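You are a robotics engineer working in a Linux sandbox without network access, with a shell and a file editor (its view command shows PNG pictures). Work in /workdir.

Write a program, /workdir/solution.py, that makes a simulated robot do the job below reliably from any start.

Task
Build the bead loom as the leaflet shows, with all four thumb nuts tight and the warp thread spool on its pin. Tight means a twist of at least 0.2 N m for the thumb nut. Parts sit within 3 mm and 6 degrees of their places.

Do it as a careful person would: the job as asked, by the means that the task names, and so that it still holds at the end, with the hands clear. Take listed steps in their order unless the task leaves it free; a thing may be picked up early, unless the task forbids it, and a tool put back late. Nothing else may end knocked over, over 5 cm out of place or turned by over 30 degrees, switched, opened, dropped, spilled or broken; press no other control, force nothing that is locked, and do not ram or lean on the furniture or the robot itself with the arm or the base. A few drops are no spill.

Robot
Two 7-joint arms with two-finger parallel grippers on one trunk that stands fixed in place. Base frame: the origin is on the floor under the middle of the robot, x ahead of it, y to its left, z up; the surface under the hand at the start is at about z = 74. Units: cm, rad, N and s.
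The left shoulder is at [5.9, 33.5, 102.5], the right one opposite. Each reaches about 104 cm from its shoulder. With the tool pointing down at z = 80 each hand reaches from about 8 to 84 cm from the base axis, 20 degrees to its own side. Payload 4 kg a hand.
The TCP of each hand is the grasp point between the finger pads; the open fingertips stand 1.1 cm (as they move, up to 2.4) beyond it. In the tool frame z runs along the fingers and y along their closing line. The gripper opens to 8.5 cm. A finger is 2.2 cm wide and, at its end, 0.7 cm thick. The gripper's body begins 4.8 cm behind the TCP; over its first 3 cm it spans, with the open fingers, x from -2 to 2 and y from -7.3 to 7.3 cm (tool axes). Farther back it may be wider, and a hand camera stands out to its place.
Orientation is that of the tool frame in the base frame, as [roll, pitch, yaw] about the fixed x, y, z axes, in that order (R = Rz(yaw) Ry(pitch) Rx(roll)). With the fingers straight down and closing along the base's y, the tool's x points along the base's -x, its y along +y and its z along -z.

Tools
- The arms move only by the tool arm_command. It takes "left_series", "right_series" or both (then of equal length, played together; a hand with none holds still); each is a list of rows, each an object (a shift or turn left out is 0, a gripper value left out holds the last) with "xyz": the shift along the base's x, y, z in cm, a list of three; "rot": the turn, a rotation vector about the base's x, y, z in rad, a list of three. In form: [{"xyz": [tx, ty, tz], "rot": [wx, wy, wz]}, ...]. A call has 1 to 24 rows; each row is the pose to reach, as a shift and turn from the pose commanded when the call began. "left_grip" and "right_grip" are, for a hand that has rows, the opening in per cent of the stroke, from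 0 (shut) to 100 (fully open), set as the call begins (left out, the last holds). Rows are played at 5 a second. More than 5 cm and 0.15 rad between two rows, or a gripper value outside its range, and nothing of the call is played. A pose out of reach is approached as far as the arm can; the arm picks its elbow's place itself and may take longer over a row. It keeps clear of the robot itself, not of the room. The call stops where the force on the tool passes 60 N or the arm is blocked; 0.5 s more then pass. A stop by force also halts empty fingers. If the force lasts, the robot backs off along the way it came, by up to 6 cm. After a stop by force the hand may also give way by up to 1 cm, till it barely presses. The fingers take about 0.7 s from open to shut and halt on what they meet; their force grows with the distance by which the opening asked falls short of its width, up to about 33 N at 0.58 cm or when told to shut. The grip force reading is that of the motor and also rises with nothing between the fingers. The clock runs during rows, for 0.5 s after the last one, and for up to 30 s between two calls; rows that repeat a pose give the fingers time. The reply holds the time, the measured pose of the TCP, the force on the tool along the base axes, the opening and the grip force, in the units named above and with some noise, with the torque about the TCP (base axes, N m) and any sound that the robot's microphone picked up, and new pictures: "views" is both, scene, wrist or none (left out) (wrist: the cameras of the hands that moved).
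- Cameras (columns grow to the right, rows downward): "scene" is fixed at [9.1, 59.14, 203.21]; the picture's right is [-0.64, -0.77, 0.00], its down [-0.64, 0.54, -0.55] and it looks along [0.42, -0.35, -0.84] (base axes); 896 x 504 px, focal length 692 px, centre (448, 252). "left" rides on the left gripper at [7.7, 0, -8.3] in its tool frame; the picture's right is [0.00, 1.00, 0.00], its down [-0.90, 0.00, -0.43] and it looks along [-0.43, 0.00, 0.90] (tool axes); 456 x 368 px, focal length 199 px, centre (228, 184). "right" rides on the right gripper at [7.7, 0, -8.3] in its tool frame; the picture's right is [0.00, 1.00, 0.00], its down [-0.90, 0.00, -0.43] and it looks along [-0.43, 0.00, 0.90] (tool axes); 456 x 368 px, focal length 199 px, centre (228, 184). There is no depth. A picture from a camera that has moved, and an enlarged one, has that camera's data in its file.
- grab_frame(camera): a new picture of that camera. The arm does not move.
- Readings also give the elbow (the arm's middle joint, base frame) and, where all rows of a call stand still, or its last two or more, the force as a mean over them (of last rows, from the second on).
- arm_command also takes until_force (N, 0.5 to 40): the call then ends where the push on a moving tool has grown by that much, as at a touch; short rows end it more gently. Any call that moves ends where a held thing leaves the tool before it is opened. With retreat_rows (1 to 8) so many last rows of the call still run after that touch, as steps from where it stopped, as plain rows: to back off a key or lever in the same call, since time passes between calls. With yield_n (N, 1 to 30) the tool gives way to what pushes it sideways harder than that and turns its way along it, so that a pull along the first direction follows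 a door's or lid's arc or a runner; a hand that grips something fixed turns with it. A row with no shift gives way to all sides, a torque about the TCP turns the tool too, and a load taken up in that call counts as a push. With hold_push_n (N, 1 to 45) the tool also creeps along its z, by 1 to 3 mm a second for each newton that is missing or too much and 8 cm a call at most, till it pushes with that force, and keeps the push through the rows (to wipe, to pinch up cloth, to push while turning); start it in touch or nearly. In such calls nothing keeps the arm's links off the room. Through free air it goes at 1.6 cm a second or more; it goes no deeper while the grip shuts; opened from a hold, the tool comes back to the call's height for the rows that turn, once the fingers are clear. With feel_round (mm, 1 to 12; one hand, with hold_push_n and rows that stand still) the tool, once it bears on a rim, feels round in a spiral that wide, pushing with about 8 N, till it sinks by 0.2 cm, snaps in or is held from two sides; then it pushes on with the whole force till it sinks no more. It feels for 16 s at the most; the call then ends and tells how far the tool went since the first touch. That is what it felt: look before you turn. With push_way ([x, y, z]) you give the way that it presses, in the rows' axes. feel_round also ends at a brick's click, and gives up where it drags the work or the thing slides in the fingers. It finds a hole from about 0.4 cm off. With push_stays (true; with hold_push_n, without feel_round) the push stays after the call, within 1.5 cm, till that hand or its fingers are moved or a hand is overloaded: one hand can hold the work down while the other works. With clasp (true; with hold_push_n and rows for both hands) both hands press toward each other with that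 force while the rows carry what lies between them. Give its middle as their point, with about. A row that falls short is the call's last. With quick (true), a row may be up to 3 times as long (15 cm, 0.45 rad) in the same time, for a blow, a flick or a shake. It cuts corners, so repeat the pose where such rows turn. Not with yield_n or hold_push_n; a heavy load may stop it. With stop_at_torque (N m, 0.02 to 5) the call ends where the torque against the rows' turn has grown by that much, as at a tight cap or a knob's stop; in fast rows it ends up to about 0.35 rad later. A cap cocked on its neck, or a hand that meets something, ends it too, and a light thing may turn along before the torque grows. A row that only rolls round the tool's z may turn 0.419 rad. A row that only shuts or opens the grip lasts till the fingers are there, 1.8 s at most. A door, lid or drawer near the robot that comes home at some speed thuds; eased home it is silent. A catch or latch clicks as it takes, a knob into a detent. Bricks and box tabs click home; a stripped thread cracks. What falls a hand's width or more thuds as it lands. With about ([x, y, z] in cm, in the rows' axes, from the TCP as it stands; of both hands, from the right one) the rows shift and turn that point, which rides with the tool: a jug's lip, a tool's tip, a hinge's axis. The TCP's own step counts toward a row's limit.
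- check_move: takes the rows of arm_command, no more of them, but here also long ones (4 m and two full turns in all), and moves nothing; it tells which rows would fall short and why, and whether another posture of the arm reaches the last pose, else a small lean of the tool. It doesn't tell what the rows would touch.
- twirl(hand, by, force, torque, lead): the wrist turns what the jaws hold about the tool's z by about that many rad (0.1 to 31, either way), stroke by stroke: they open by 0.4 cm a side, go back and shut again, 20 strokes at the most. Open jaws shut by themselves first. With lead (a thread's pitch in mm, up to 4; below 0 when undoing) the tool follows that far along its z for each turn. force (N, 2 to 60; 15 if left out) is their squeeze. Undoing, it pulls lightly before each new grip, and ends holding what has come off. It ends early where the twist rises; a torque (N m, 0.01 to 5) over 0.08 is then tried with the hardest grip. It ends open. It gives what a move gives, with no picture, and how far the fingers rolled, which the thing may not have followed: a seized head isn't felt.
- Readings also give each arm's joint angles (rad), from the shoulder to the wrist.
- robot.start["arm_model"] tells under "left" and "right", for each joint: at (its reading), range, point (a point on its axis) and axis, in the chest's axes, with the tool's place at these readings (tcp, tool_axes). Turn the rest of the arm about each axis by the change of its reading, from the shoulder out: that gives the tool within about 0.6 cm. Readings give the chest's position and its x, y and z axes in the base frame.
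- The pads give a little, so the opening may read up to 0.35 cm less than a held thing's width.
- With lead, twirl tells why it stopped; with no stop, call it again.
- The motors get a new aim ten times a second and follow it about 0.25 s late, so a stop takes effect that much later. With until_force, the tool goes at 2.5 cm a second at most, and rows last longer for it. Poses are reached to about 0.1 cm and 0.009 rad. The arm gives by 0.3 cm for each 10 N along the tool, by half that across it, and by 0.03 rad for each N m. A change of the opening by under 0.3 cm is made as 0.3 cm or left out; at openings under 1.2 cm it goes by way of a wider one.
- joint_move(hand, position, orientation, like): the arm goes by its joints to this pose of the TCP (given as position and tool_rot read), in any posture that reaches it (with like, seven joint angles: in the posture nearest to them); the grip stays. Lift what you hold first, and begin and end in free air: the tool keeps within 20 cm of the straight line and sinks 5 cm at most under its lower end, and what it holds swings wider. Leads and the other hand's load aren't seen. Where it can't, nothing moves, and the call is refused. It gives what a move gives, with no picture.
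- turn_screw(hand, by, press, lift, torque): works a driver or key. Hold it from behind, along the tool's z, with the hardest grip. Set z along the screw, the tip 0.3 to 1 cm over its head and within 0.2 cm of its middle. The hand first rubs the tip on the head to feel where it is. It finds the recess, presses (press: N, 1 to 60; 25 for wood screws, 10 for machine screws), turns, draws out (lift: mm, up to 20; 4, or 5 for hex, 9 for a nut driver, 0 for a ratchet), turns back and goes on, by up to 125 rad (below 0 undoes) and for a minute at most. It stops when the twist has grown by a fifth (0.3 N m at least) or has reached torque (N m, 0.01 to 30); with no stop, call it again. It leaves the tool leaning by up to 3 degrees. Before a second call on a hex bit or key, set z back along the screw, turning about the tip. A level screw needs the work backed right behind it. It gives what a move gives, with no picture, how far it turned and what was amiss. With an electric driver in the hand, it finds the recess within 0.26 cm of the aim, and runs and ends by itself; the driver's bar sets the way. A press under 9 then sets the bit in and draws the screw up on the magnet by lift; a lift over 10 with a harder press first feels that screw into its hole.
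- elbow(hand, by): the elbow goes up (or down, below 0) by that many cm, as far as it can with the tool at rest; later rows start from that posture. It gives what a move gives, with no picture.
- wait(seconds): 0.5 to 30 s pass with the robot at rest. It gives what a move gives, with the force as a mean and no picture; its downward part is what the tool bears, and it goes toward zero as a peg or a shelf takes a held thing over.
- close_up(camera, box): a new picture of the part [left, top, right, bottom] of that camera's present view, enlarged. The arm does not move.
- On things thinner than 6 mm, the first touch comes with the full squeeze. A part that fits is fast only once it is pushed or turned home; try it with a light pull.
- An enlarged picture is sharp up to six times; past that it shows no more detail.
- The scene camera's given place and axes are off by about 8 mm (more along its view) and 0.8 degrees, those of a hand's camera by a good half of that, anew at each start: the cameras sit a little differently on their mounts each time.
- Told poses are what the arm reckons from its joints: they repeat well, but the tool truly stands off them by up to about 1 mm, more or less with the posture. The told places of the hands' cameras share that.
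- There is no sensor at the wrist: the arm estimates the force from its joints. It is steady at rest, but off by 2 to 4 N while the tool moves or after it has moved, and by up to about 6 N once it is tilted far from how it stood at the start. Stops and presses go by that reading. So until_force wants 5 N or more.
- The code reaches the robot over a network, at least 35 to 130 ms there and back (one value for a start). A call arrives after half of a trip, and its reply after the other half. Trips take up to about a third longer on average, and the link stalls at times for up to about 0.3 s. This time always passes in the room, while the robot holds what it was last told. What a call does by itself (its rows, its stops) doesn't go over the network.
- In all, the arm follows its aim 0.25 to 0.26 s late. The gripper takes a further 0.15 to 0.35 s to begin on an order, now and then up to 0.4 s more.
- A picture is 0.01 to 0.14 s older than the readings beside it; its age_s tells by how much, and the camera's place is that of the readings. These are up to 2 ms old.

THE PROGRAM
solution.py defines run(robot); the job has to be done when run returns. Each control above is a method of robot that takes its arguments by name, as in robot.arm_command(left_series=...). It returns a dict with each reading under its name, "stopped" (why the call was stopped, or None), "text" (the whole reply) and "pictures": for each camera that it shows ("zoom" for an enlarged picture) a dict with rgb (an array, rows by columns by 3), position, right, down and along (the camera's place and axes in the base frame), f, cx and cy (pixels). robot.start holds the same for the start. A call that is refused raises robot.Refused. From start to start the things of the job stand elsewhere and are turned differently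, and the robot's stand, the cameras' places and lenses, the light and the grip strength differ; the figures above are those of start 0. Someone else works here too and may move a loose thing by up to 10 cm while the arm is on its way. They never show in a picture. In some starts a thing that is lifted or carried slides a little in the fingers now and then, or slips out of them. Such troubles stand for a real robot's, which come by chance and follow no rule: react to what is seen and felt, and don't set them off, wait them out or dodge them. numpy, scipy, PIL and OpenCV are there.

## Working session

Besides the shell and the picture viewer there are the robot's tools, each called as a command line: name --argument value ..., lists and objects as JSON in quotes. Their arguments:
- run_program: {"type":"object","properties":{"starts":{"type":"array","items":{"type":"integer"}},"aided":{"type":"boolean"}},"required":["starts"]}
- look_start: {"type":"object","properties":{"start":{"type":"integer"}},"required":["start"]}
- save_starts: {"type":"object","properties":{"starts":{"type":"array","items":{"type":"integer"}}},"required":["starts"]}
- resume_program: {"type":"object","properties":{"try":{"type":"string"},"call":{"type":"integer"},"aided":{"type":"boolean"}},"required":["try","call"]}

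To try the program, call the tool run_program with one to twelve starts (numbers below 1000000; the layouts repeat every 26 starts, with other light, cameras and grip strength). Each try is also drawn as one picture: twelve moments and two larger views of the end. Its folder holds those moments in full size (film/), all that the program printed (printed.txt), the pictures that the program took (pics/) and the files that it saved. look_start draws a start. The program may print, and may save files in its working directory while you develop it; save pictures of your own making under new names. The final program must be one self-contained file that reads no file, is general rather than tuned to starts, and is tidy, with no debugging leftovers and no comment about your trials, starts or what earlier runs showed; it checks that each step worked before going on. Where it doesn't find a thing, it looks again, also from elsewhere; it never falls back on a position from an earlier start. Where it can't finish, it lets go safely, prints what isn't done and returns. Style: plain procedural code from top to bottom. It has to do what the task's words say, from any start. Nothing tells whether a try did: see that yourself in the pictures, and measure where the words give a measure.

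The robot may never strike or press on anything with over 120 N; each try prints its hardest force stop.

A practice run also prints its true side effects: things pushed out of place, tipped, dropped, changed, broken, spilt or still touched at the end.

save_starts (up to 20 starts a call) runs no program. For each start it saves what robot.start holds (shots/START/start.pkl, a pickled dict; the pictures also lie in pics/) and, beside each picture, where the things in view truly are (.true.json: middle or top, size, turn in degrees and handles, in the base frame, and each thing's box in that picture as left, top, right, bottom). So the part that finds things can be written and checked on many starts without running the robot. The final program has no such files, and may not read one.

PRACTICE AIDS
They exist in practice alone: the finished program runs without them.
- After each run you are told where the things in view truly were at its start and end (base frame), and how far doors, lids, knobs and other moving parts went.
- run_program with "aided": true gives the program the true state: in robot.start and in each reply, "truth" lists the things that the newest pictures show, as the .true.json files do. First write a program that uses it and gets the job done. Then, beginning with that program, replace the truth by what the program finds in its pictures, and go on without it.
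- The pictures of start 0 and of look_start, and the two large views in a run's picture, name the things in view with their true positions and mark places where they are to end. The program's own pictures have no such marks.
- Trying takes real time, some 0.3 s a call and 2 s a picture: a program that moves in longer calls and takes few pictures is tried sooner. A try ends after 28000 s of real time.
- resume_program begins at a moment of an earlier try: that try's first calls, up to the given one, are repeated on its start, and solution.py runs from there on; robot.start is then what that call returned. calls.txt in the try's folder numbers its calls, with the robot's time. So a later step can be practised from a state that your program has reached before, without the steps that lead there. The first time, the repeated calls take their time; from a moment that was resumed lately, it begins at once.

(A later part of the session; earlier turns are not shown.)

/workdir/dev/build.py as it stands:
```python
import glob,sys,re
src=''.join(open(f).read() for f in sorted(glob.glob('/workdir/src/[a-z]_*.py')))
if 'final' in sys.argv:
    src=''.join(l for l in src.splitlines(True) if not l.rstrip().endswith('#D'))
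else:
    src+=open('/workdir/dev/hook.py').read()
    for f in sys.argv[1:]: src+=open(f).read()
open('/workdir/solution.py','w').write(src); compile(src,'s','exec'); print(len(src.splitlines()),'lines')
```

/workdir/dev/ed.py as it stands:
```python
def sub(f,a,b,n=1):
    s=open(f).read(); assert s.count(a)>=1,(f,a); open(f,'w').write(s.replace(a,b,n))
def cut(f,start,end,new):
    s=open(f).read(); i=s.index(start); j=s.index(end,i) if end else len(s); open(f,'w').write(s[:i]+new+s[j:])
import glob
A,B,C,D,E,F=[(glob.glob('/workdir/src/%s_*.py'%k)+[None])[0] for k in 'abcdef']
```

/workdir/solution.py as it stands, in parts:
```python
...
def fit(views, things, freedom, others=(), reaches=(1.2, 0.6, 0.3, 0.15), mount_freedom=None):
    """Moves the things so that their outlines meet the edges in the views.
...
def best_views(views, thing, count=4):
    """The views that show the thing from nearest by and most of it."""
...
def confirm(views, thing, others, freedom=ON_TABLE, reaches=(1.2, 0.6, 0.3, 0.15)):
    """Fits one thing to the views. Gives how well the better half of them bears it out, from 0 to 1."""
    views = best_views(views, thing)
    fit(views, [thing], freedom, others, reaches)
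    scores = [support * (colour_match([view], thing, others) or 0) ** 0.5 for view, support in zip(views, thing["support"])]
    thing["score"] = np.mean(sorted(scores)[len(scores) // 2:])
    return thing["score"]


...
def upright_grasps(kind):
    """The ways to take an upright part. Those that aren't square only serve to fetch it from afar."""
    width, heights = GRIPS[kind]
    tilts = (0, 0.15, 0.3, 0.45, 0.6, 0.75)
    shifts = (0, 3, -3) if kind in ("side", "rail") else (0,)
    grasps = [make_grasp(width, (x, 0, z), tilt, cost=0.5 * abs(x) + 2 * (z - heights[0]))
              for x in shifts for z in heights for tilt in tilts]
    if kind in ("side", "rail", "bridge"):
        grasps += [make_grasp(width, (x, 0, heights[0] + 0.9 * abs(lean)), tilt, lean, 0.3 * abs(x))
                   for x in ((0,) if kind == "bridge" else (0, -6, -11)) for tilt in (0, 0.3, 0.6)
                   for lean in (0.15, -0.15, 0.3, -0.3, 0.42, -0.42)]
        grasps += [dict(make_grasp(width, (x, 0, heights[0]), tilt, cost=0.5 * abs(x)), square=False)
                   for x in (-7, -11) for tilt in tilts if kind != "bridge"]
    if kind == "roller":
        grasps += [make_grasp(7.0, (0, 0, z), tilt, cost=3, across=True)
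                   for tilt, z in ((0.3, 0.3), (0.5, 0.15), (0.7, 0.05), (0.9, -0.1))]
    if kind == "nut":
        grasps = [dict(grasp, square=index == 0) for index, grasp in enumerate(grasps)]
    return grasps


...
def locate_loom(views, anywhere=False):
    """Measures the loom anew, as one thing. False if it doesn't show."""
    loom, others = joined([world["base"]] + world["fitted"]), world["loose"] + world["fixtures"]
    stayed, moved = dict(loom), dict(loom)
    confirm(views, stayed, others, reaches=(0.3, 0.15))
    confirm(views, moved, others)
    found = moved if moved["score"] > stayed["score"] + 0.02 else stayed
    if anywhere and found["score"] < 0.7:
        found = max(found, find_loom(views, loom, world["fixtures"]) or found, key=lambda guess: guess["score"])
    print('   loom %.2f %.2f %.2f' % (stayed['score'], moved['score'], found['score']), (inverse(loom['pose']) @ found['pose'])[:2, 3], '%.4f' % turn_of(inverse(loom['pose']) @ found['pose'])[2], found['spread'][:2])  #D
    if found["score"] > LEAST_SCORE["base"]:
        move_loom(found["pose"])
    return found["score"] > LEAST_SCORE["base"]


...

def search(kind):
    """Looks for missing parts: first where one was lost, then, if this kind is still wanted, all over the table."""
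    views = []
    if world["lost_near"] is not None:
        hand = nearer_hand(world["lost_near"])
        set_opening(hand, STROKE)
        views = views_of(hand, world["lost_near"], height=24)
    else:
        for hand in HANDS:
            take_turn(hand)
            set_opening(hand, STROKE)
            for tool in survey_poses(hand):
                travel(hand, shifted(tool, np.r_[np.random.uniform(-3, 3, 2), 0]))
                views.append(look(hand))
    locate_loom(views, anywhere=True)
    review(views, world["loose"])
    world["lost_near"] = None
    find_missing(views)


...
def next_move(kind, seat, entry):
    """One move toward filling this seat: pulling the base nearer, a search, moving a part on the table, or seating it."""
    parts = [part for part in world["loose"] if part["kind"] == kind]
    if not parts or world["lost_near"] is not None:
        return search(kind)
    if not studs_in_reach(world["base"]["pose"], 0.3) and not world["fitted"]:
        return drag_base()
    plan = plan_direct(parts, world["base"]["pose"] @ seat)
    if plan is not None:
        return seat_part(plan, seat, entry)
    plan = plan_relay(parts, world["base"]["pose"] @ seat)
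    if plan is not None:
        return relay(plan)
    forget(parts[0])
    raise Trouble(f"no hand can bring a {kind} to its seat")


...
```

```bash
cd /workdir && cat > /tmp/e.py <<'EOF'
exec(open('/workdir/dev/ed.py').read())
sub(E,"heights[0] + 0.9 * abs(lean)","heights[0] + 1.25 * abs(lean)")
sub(C,'''    views = best_views(views, thing)
    fit(''','''    views, thing["score"] = best_views(views, thing), 0
    if not views:
        return 0
    fit(''')
sub(F,"def search(kind):\n    \"\"\"Looks for missing parts: first where one was lost, then, if this kind is still wanted, all over the table.\"\"\"","def search():\n    \"\"\"Looks for missing parts: where one has just been lost, or else all over the table.\"\"\"")
sub(F,"return search(kind)","return search()")
sub(F,", found['spread'][:2])  #D",", found.get('spread', [0, 0])[:2])  #D")
EOF
python3 /tmp/e.py && python3 dev/t12.py 4 && python3 dev/build.py && python3 -m pyflakes solution.py 2>&1 | head -20
```

```text
4 n14 clear-nut drag-3,0 siL0.0 siL0.4 roL1.8 roR0.4 brL1.4 brR0.4 raL0.4 [relay rail l4.5 [84.  9.]>[71. 33.]] raL0.0 nuL0.0 nuL0.0 nuL0.0 [relay nut r0.9 [ 79. -13.]>[ 69. -15.]] nuR0.0 spR0.0 2s
1699 lines
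python3.13: No module named pyflakes
```

run_program --starts '[30,37,27,31,40,36,43,47]' --aided true

```text
start 30: the program ran to its end; ended at 1693 s after 484 calls; force stops 0; side effects: none; picture: runs/015_start30/film.png
truly, at the start (base frame, cm): loom base middle [69.0, 9.1, 77.9], turned -94.0 degrees; loom side middle [70.3, 40.8, 76.0], turned 1.0 degrees; loom top rail middle [84.2, 9.0, 74.6], turned 90.0 degrees; warp roller middle [75.0, -20.9, 75.3], turned -110.0 degrees; spring bridge middle [58.2, -19.3, 75.7], turned -55.0 degrees; loom side middle [71.6, 55.3, 76.0], turned -34.0 degrees; loom top rail middle [75.2, 34.1, 74.6], turned -12.0 degrees; warp roller middle [73.2, -36.6, 75.3], turned 66.0 degrees; spring bridge middle [60.6, -27.1, 75.7], turned 81.0 degrees; warp thread spool middle [61.2, -36.4, 76.6], turned -110.0 degrees; thumb nut middle [55.7, 6.1, 74.8], turned -56.0 degrees; thumb nut middle [78.6, -13.4, 74.8], turned 23.0 degrees; thumb nut middle [54.6, 17.1, 74.8], turned -123.0 degrees; thumb nut middle [56.0, -6.8, 74.8], turned 28.0 degrees
truly, at the end (base frame, cm): loom base middle [66.7, 9.8, 77.9], turned -97.0 degrees; loom side middle [71.5, 12.0, 77.8], turned -97.0 degrees; loom top rail middle [62.5, 13.0, 80.4], turned 84.0 degrees; warp roller middle [68.4, 24.9, 79.3], turned -96.0 degrees; spring bridge middle [66.0, 3.4, 80.3], turned -96.0 degrees; loom side middle [62.5, 13.0, 77.8], turned -96.0 degrees; loom top rail middle [71.5, 12.0, 80.4], turned -96.0 degrees; warp roller middle [65.7, 0.1, 79.3], turned 84.0 degrees; spring bridge middle [67.9, 21.6, 80.3], turned 84.0 degrees; thumb nut middle [70.9, 7.5, 81.8], turned 42.0 degrees; thumb nut middle [72.0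, 16.4, 81.8], turned -17.0 degrees; thumb nut middle [63.0, 17.5, 81.8], turned 160.0 degrees
The loom is built.

start 37: the program ran to its end; ended at 1713 s after 550 calls; force stops 0; side effects: none; picture: runs/015_start37/film.png
truly, at the start (base frame, cm): loom base middle [59.1, -2.8, 77.9], turned -88.0 degrees; loom side middle [55.8, 31.7, 76.0], turned 0.0 degrees; loom top rail middle [57.4, 18.4, 74.6], turned -1.0 degrees; warp roller middle [54.1, -28.6, 75.3], turned 97.0 degrees; spring bridge middle [52.4, -38.1, 75.7], turned -59.0 degrees; loom side middle [58.4, 44.3, 76.0], turned 147.0 degrees; loom top rail middle [63.8, 26.7, 74.6], turned -179.0 degrees; warp roller middle [69.6, -30.0, 75.3], turned 53.0 degrees; spring bridge middle [70.5, -43.9, 75.7], turned -136.0 degrees; warp thread spool middle [53.7, -45.6, 76.6], turned -26.0 degrees; thumb nut middle [45.3, 12.0, 74.8], turned 24.0 degrees; thumb nut middle [73.3, -21.1, 74.8], turned -163.0 degrees; thumb nut middle [74.3, -11.6, 74.8], turned -42.0 degrees; thumb nut middle [47.5, -14.2, 74.8], turned 147.0 degrees
truly, at the end (base frame, cm): loom base middle [59.1, -2.8, 77.9], turned -87.0 degrees; loom side middle [63.5, 0.2, 77.8], turned -87.0 degrees; loom top rail middle [54.5, -0.3, 80.4], turned -87.0 degrees; warp roller middle [59.6, -12.5, 79.3], turned 92.0 degrees; spring bridge middle [59.4, -9.2, 80.3], turned -88.0 degrees; loom side middle [54.5, -0.2, 77.8], turned 93.0 degrees; loom top rail middle [63.5, 0.1, 80.4], turned 92.0 degrees; warp roller middle [58.4, 12.4, 79.3], turned 92.0 degrees; spring bridge middle [58.6, 9.1, 80.3], turned -88.0 degrees; warp thread spool middle [59.8, -18.0, 78.4], turned 9.0 degrees; thumb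 nut middle [63.3, 4.7, 81.8], turned 104.0 degrees; thumb nut middle [54.3, 4.3, 81.8], turned -30.0 degrees; thumb nut middle [54.7, -4.7, 81.8], turned 55.0 degrees; thumb nut middle [63.7, -4.3, 81.8], turned -122.0 degrees
The loom is built.

start 27: the program ran to its end; ended at 1613 s after 499 calls; force stops 0; side effects: none; picture: runs/015_start27/film.png
truly, at the start (base frame, cm): loom base middle [62.8, 9.9, 77.9], turned -93.0 degrees; loom side middle [60.9, 44.8, 76.0], turned -2.0 degrees; loom top rail middle [68.3, 33.7, 74.6], turned 2.0 degrees; warp roller middle [76.0, -16.6, 75.3], turned 126.0 degrees; spring bridge middle [74.7, -37.5, 75.7], turned -67.0 degrees; loom side middle [65.0, 57.9, 76.0], turned 171.0 degrees; loom top rail middle [65.6, 38.5, 74.6], turned 1.0 degrees; warp roller middle [77.3, -1.7, 75.3], turned 156.0 degrees; spring bridge middle [60.7, -18.4, 75.7], turned -59.0 degrees; warp thread spool middle [49.4, -16.7, 76.6], turned -20.0 degrees; thumb nut middle [48.5, 24.8, 74.8], turned -58.0 degrees; thumb nut middle [76.4, 16.4, 74.8], turned -85.0 degrees; thumb nut middle [81.8, 12.0, 74.8], turned 160.0 degrees; thumb nut middle [49.3, 13.1, 74.8], turned -26.0 degrees
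truly, at the end (base frame, cm): loom base middle [62.9, 10.0, 77.9], turned -93.0 degrees; loom side middle [67.6, 12.6, 77.8], turned -93.0 degrees; loom top rail middle [67.6, 12.6, 80.4], turned -93.0 degrees; warp roller middle [63.9, 25.3, 79.3], turned 87.0 degrees; spring bridge middle [63.7, 22.0, 80.3], turned -93.0 degrees; loom side middle [58.6, 13.0, 77.8], turned 87.0 degrees; loom top rail middle [58.6, 13.0, 80.4], turned -93.0 degrees; warp roller middle [62.7, 0.4, 79.3], turned -93.0 degrees; spring bridge middle [62.8, 3.7, 80.3], turned -93.0 degrees; warp thread spool middle [62.1, -5.1, 78.4], turned -19.0 degrees; thumb nut middle [67.3, 8.0, 81.8], turned 13.0 degrees; thumb nut middle [58.8, 17.5, 81.8], turned -28.0 degrees; thumb nut middle [58.3, 8.5, 81.8], turned -114.0 degrees; thumb nut middle [67.8, 17.0, 81.8], turned 69.0 degrees
The loom is built.

start 31: the program ran to its end; ended at 1834 s after 564 calls; force stops 0; side effects: none; picture: runs/015_start31/film.png
truly, at the start (base frame, cm): loom base middle [65.5, 8.5, 77.9], turned -86.0 degrees; loom side middle [76.8, 42.6, 76.0], turned 11.0 degrees; loom top rail middle [64.1, 33.7, 74.6], turned 172.0 degrees; warp roller middle [64.4, -33.8, 75.3], turned 21.0 degrees; spring bridge middle [62.5, -16.3, 75.7], turned 79.0 degrees; loom side middle [69.2, 50.1, 76.0], turned 1.0 degrees; loom top rail middle [61.2, 55.7, 74.6], turned 8.0 degrees; warp roller middle [84.3, -27.9, 75.3], turned -169.0 degrees; spring bridge middle [78.6, -2.5, 75.7], turned -22.0 degrees; warp thread spool middle [51.3, -5.5, 76.6], turned 85.0 degrees; thumb nut middle [78.1, 8.1, 74.8], turned 21.0 degrees; thumb nut middle [58.6, -22.0, 74.8], turned -73.0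 degrees; thumb nut middle [53.1, -26.8, 74.8], turned 172.0 degrees; thumb nut middle [53.8, 9.0, 74.8], turned -28.0 degrees
truly, at the end (base frame, cm): loom base middle [65.5, 9.3, 77.9], turned -85.0 degrees; loom side middle [69.8, 12.5, 77.8], turned -85.0 degrees; loom top rail middle [69.8, 12.5, 80.4], turned 95.0 degrees; warp roller middle [66.3, -0.3, 79.3], turned 95.0 degrees; spring bridge middle [66.0, 3.0, 80.3], turned 95.0 degrees; loom side middle [60.7, 11.7, 77.8], turned -85.0 degrees; loom top rail middle [60.7, 11.7, 80.4], turned -85.0 degrees; warp roller middle [64.2, 24.5, 79.3], turned 95.0 degrees; spring bridge middle [64.5, 21.3, 80.3], turned -85.0 degrees; warp thread spool middle [66.8, -5.8, 78.4], turned 78.0 degrees; thumb nut middle [60.4, 16.2, 81.8], turned 121.0 degrees; thumb nut middle [69.3, 16.9, 81.8], turned 49.0 degrees; thumb nut middle [61.1, 7.2, 81.8], turned 83.0 degrees; thumb nut middle [70.1, 8.0, 81.8], turned 74.0 degrees
The loom is built.

start 40: the program ran to its end; ended at 1487 s after 438 calls; force stops 0; side effects: none; picture: runs/015_start40/film.png
truly, at the start (base frame, cm): loom base middle [63.8, 11.8, 77.9], turned -86.0 degrees; loom side middle [58.1, 47.2, 76.0], turned 180.0 degrees; loom top rail middle [60.2, 33.5, 74.6], turned 0.0 degrees; warp roller middle [78.2, 18.9, 75.3], turned -155.0 degrees; spring bridge middle [48.0, -11.0, 75.7], turned -11.0 degrees; loom side middle [63.3, 59.2, 76.0], turned 154.0 degrees; loom top rail middle [73.6, 41.5, 74.6], turned -5.0 degrees; warp roller middle [71.6, -29.7, 75.3], turned -13.0 degrees; spring bridge middle [48.0, 3.4, 75.7], turned 49.0 degrees; warp thread spool middle [58.6, -21.4, 76.6], turned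 111.0 degrees; thumb nut middle [45.7, 17.3, 74.8], turned -83.0 degrees; thumb nut middle [48.2, 21.9, 74.8], turned 97.0 degrees; thumb nut middle [49.1, 27.9, 74.8], turned 166.0 degrees; thumb nut middle [59.9, -12.1, 74.8], turned -154.0 degrees
truly, at the end (base frame, cm): loom base middle [64.0, 12.2, 77.9], turned -87.0 degrees; loom side middle [68.4, 15.3, 77.8], turned 93.0 degrees; loom top rail middle [59.4, 14.8, 80.4], turned -87.0 degrees; warp roller middle [63.3, 27.6, 79.3], turned -87.0 degrees; spring bridge middle [63.5, 24.3, 80.3], turned 93.0 degrees; loom side middle [59.4, 14.8, 77.8], turned 93.0 degrees; loom top rail middle [68.4, 15.3, 80.4], turned -87.0 degrees; warp roller middle [64.7, 2.6, 79.3], turned -87.0 degrees; spring bridge middle [64.5, 5.9, 80.3], turned 93.0 degrees; warp thread spool middle [64.9, -2.9, 78.4], turned 146.0 degrees; thumb nut middle [59.6, 10.2, 81.8], turned -3.0 degrees; thumb nut middle [68.6, 10.7, 81.8], turned -180.0 degrees; thumb nut middle [68.1, 19.7, 81.8], turned -125.0 degrees; thumb nut middle [59.1, 19.2, 81.8], turned -49.0 degrees
The loom is built.

start 36: the program ran to its end; ended at 2620 s after 502 calls; force stops 0; side effects: none; picture: runs/015_start36/film.png
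truly, at the start (base frame, cm): loom base middle [68.4, 7.3, 77.9], turned -86.0 degrees; loom side middle [73.8, 43.8, 76.0], turned 1.0 degrees; loom top rail middle [67.4, 29.7, 74.6], turned -2.0 degrees; warp roller middle [73.0, -35.5, 75.3], turned -105.0 degrees; spring bridge middle [73.8, -19.7, 75.7], turned 95.0 degrees; loom side middle [70.2, 52.4, 76.0], turned -169.0 degrees; loom top rail middle [75.9, 35.5, 74.6], turned 3.0 degrees; warp roller middle [82.3, -17.7, 75.3], turned -1.0 degrees; spring bridge middle [61.1, -30.2, 75.7], turned 179.0 degrees; warp thread spool middle [83.4, 5.7, 76.6], turned -135.0 degrees; thumb nut middle [55.5, -7.8, 74.8], turned -17.0 degrees; thumb nut middle [82.7, 17.1, 74.8], turned -4.0 degrees; thumb nut middle [56.1, -0.6, 74.8], turned 156.0 degrees; thumb nut middle [59.8, -17.7, 74.8], turned 90.0 degrees
truly, at the end (base frame, cm): loom base middle [65.8, 8.1, 77.9], turned -90.0 degrees; loom side middle [70.3, 10.9, 77.8], turned -90.0 degrees; loom top rail middle [70.2, 10.9, 80.4], turned -90.0 degrees; warp roller middle [66.0, -1.6, 79.3], turned -89.0 degrees; spring bridge middle [65.9, 1.7, 80.3], turned 90.0 degrees; loom side middle [61.3, 10.9, 77.8], turned 90.0 degrees; loom top rail middle [61.3, 10.9, 80.4], turned -90.0 degrees; warp roller middle [65.9, 23.4, 79.3], turned 90.0 degrees; spring bridge middle [65.8, 20.1, 80.3], turned 90.0 degrees; warp thread spool middle [65.8, -7.2, 78.4], turned -67.0 degrees; thumb nut middle [70.2, 15.4, 81.8], turned 89.0 degrees; thumb nut middle [61.2, 15.3, 81.8], turned 23.0 degrees; thumb nut middle [70.3, 6.4, 81.8], turned -124.0 degrees; thumb nut middle [61.3, 6.3, 81.8], turned -153.0 degrees
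The loom is built.

start 43: the program ran to its end; ended at 1492 s after 447 calls; force stops 0; side effects: none; picture: runs/015_start43/film.png
truly, at the start (base frame, cm): loom base middle [67.6, 11.7, 77.9], turned -80.0 degrees; loom side middle [68.8, 45.2, 76.0], turned -172.0 degrees; loom top rail middle [65.2, 33.5, 74.6], turned 0.0 degrees; warp roller middle [80.3, -13.4, 75.3], turned -83.0 degrees; spring bridge middle [50.9, -25.6, 75.7], turned -61.0 degrees; loom side middle [62.8, 59.9, 76.0], turned 36.0 degrees; loom top rail middle [68.9, 37.6, 74.6], turned -2.0 degrees; warp roller middle [63.9, -19.5, 75.3], turned -147.0 degrees; spring bridge middle [79.6, -25.2, 75.7], turned 87.0 degrees; warp thread spool middle [64.4, -33.5, 76.6], turned 111.0 degrees; thumb nut middle [48.0, 12.0, 74.8], turned 83.0 degrees; thumb nut middle [54.8, 10.5, 74.8], turned 174.0 degrees; thumb nut middle [50.3, -4.2, 74.8], turned -147.0 degrees; thumb nut middle [49.9, -10.9, 74.8], turned -160.0 degrees
truly, at the end (base frame, cm): loom base middle [67.7, 11.9, 77.9], turned -80.0 degrees; loom side middle [71.8, 15.4, 77.8], turned 100.0 degrees; loom top rail middle [71.8, 15.5, 80.4], turned -80.0 degrees; warp roller middle [65.4, 27.0, 79.3], turned -81.0 degrees; spring bridge middle [65.9, 23.8, 80.3], turned 99.0 degrees; loom side middle [62.9, 14.0, 77.8], turned -80.0 degrees; loom top rail middle [62.9, 14.0, 80.4], turned -80.0 degrees; spring bridge middle [68.9, 5.6, 80.3], turned 100.0 degrees; thumb nut middle [71.0, 19.8, 81.8], turned -168.0 degrees; thumb nut middle [72.5, 10.9, 81.8], turned -86.0 degrees; thumb nut middle [63.6, 9.4, 81.8], turned -32.0 degrees; thumb nut middle [62.1, 18.3, 81.8], turned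 -42.0 degrees
The loom is built.

start 47: the program ran to its end; ended at 1786 s after 528 calls; force stops 0; side effects: none; picture: runs/015_start47/film.png
truly, at the start (base frame, cm): loom base middle [73.2, 5.8, 77.9], turned 98.0 degrees; loom side middle [73.1, 56.5, 76.0], turned -167.0 degrees; loom top rail middle [60.9, 27.4, 74.6], turned 1.0 degrees; warp roller middle [64.4, -17.9, 75.3], turned -84.0 degrees; spring bridge middle [68.3, -26.5, 75.7], turned -105.0 degrees; loom side middle [80.1, 41.1, 76.0], turned 174.0 degrees; loom top rail middle [62.3, 34.1, 74.6], turned 9.0 degrees; warp roller middle [87.4, -24.8, 75.3], turned -125.0 degrees; spring bridge middle [50.2, 1.6, 75.7], turned -32.0 degrees; warp thread spool middle [58.6, -29.1, 76.6], turned -111.0 degrees; thumb nut middle [53.1, 23.4, 74.8], turned -95.0 degrees; thumb nut middle [57.9, 43.4, 74.8], turned 104.0 degrees; thumb nut middle [57.8, 6.8, 74.8], turned -134.0 degrees; thumb nut middle [56.3, 16.2, 74.8], turned -14.0 degrees
truly, at the end (base frame, cm): loom base middle [61.1, 4.1, 77.9], turned 108.0 degrees; loom side middle [66.3, 2.9, 77.8], turned 108.0 degrees; loom top rail middle [66.2, 2.8, 80.4], turned -72.0 degrees; warp roller middle [58.0, 13.3, 79.3], turned -72.0 degrees; spring bridge middle [64.8, -7.3, 80.3], turned -72.0 degrees; loom side middle [57.7, 0.1, 77.8], turned 108.0 degrees; loom top rail middle [57.7, 0.1, 80.4], turned -72.0 degrees; warp roller middle [66.0, -10.4, 79.3], turned -72.0 degrees; spring bridge middle [59.1, 10.1, 80.3], turned 108.0 degrees; thumb nut middle [59.1, -4.2, 81.8], turned -51.0 degrees; thumb nut middle [56.3, 4.4, 81.8], turned 154.0 degrees; thumb nut middle [67.6, -1.3, 81.8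], turned -29.0 degrees; thumb nut middle [64.8, 7.2, 81.8], turned 74.0 degrees
The loom is built.
```

```bash
cd /workdir; for r in runs/015_*; do echo "== $r"; grep -E "Trying|While|stopped|short|SLID|gone|rests|lies|relay|second look|met some|detour|SOUND|cpu" $r/log.txt | cut -c1-220; done
```

```text
== runs/015_start27
[85 209] relay right roller [ 76.121 -16.656  75.269] -> [ 75. -17.] cost 0.9 True 0 0
[132 299] Trying again: the roller has slipped out of the fingers.
[141 318]    rests roller [79.52  -2.076 75.269] 0.97 0 1.07
[333 969] relay left nut [76.537 16.416 74.8  ] -> [71. 33.] cost 0.9 False 0 0
[342 987]    SOUND ['heard: thud']
[343 988] Trying again: the nut has slipped out of the fingers.
[361 1026]    lies nut {0: 0.92, 0.92: 0.89, 1.57: 0.85, 3.14: 0.59}
[361 1026]    rests nut [74.001 23.339 74.8  ] 0.92 0 -2.75
[403 1264] relay left nut [81.887 11.988 74.8  ] -> [71. 33.] cost 1.4 False 0 0
[415 1286] Trying again: the nut has slipped out of the fingers.
[434 1324]    lies nut {0: 0.9, 0.92: 0.9, 1.57: 0.85, 3.14: 0.69}
[434 1324]    rests nut [67.312 34.026 74.8  ] 0.90 0 -1.51
[499 1613] cpu 78
== runs/015_start30
[42 123] relay right nut [56.004 -6.735 74.8  ] -> [ 55. -13.] cost 0.0 True 0 0
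[50 143] Trying again: the fingers didn't get hold of the nut.
[69 182]    lies nut {0: 0.89, 0.92: 0.81, 1.57: 0.82, 3.14: 0.64}
[69 182]    rests nut [ 56.705 -14.316  74.8  ] 0.89 0 3.14
[242 495] relay left rail [84.26   9.093 74.6  ] -> [71. 33.] cost 4.5 False 0 0
[405 1371] relay right nut [ 78.731 -13.193  74.8  ] -> [ 69. -13.] cost 0.9 False 0 0
[484 1693] cpu 67
== runs/015_start31
[79 216] Trying again: the side doesn't go in.
[122 315] Trying again: the side doesn't go in.
[193 439] relay right roller [ 84.319 -27.943  75.269] -> [ 83. -27.] cost 4.5 False 0 0
[355 914] relay right nut [ 58.574 -22.05   74.8  ] -> [ 53. -13.] cost 0.0 True 0 0
[423 1206]    SOUND ['heard: thud']
[424 1207] Trying again: the nut has slipped out of the fingers.
[442 1245]    lies nut {0: 0.91, 0.92: 0.84, 1.57: 0.8, 3.14: 0.66}
[442 1245]    rests nut [52.399 -1.529 74.8  ] 0.91 0 0.26
[485 1531] relay left nut [78.123  8.156 74.8  ] -> [55.  5.] cost 0.9 False 0 0
[564 1834] cpu 71
== runs/015_start36
[120 269] relay right roller [ 82.373 -17.704  75.269] -> [ 81. -13.] cost 4.5 False 0 0
[391 2038] relay left nut [82.778 17.099 74.8  ] -> [71. 31.] cost 1.4 False 0 0
[479 2581] Trying again: the spool doesn't sit right.
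[502 2620] cpu 64
== runs/015_start37
[194 384] relay left rail [57.368 18.316 74.6  ] -> [57. 21.] cost 1.8 False 0 0
[329 958] Trying again: the nut has slipped out of the fingers.
[348 996]    lies nut {0: 0.64, 0.92: 0.67, 1.57: 0.64, 3.14: 0.9}
[348 996]    rests nut [ 71.846 -18.077  74.8  ] 0.90 3.141592653589793 -1.63
[348 996] relay right nut [ 74.323 -11.705  74.8  ] -> [ 71. -11.] cost 0.4 False 0 0
[404 1263] relay right nut [ 71.836 -18.072  74.8  ] -> [ 76.535 -18.369] cost 4.4 False 3.141592653589793 1.7707963267948965
[438 1335]    lies nut {0: 0.92, 0.92: 0.93, 1.57: 0.87, 3.14: 0.53}
[438 1335]    rests nut [ 75.408 -17.259  75.162] 0.93 0.92 1.79
[438 1335] relay right nut [ 75.408 -17.259  75.162] -> [ 74.884 -17.188] cost 2.1 False 0.92 0.28
[472 1411]    lies nut {0: 0.92, 0.92: 0.91, 1.57: 0.88, 3.14: 0.77}
[472 1411]    rests nut [ 75.794 -15.852  74.8  ] 0.92 0 -2.20
[472 1411] relay right nut [ 75.794 -15.852  74.8  ] -> [ 71. -19.] cost 0.4 False 0 0
[550 1713] cpu 81
== runs/015_start40
[164 335]    SLID
[203 400] Trying again: the rail has slipped out of the fingers.
[222 439]    lies rail {0: 0.99, 1.57: 0.9}
[222 439]    rests rail [60.818 33.797 74.6  ] 0.99 0 -0.00
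[415 1442]    second look 0.4976020461865979
[438 1487] cpu 63
== runs/015_start43
[94 227]    met something [0.045 0.028 2.161] [-1.9 -0.2  0.8]
[94 227] Trying again: the fingers didn't get hold of the roller.
[103 244]    rests roller [ 69.221 -22.443  75.269] 0.97 0 2.15
[135 297]    short right [64.347 26.745 87.094] [-0.302  0.029  0.367] [ 0.002  0.002 -0.   ] [1.037, 1.197, 0.389, 0.578, 0.07, 0.951, -0.829]
[177 363]    SLID
[178 365]    short right [65.884 23.585 85.795] [-0.114  0.09  -1.319] [ 0.002  0.07  -0.003] [0.859, 1.37, 0.49, 0.035, -0.244, 1.431, -0.67]
[179 366]    short right [65.884 23.585 85.795] [-0.22   0.134 -1.122] [ 0.006  0.063 -0.001] [0.855, 1.372, 0.483, 0.035, -0.248, 1.431, -0.668]
[179 366] Trying again: the right arm didn't get to where it was sent.
[447 1492] cpu 64
== runs/015_start47
[42 120] relay right bridge [49.994  1.673 75.675] -> [49.  1.] cost 0.0 True 0 0
[56 147] relay left nut [56.175 16.33  74.8  ] -> [49. 11.] cost 0.0 True 0 0
[71 174] relay left nut [52.987 23.336 74.8  ] -> [53. 39.] cost 0.0 True 0 0
[85 197] relay left nut [57.769  6.804 74.8  ] -> [51. -9.] cost 0.0 True 0 0
[112 248] relay left nut [49.  11.  74.8] -> [69. 21.] cost 0.0 True 0 0
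[203 408] relay right roller [ 64.261 -17.953  75.269] -> [ 65. -19.] cost 3.9 False 0 0
[241 472]    second look 0.4694652214095481
[505 1740]    second look 0.5767136771279376
[528 1786] cpu 64
```

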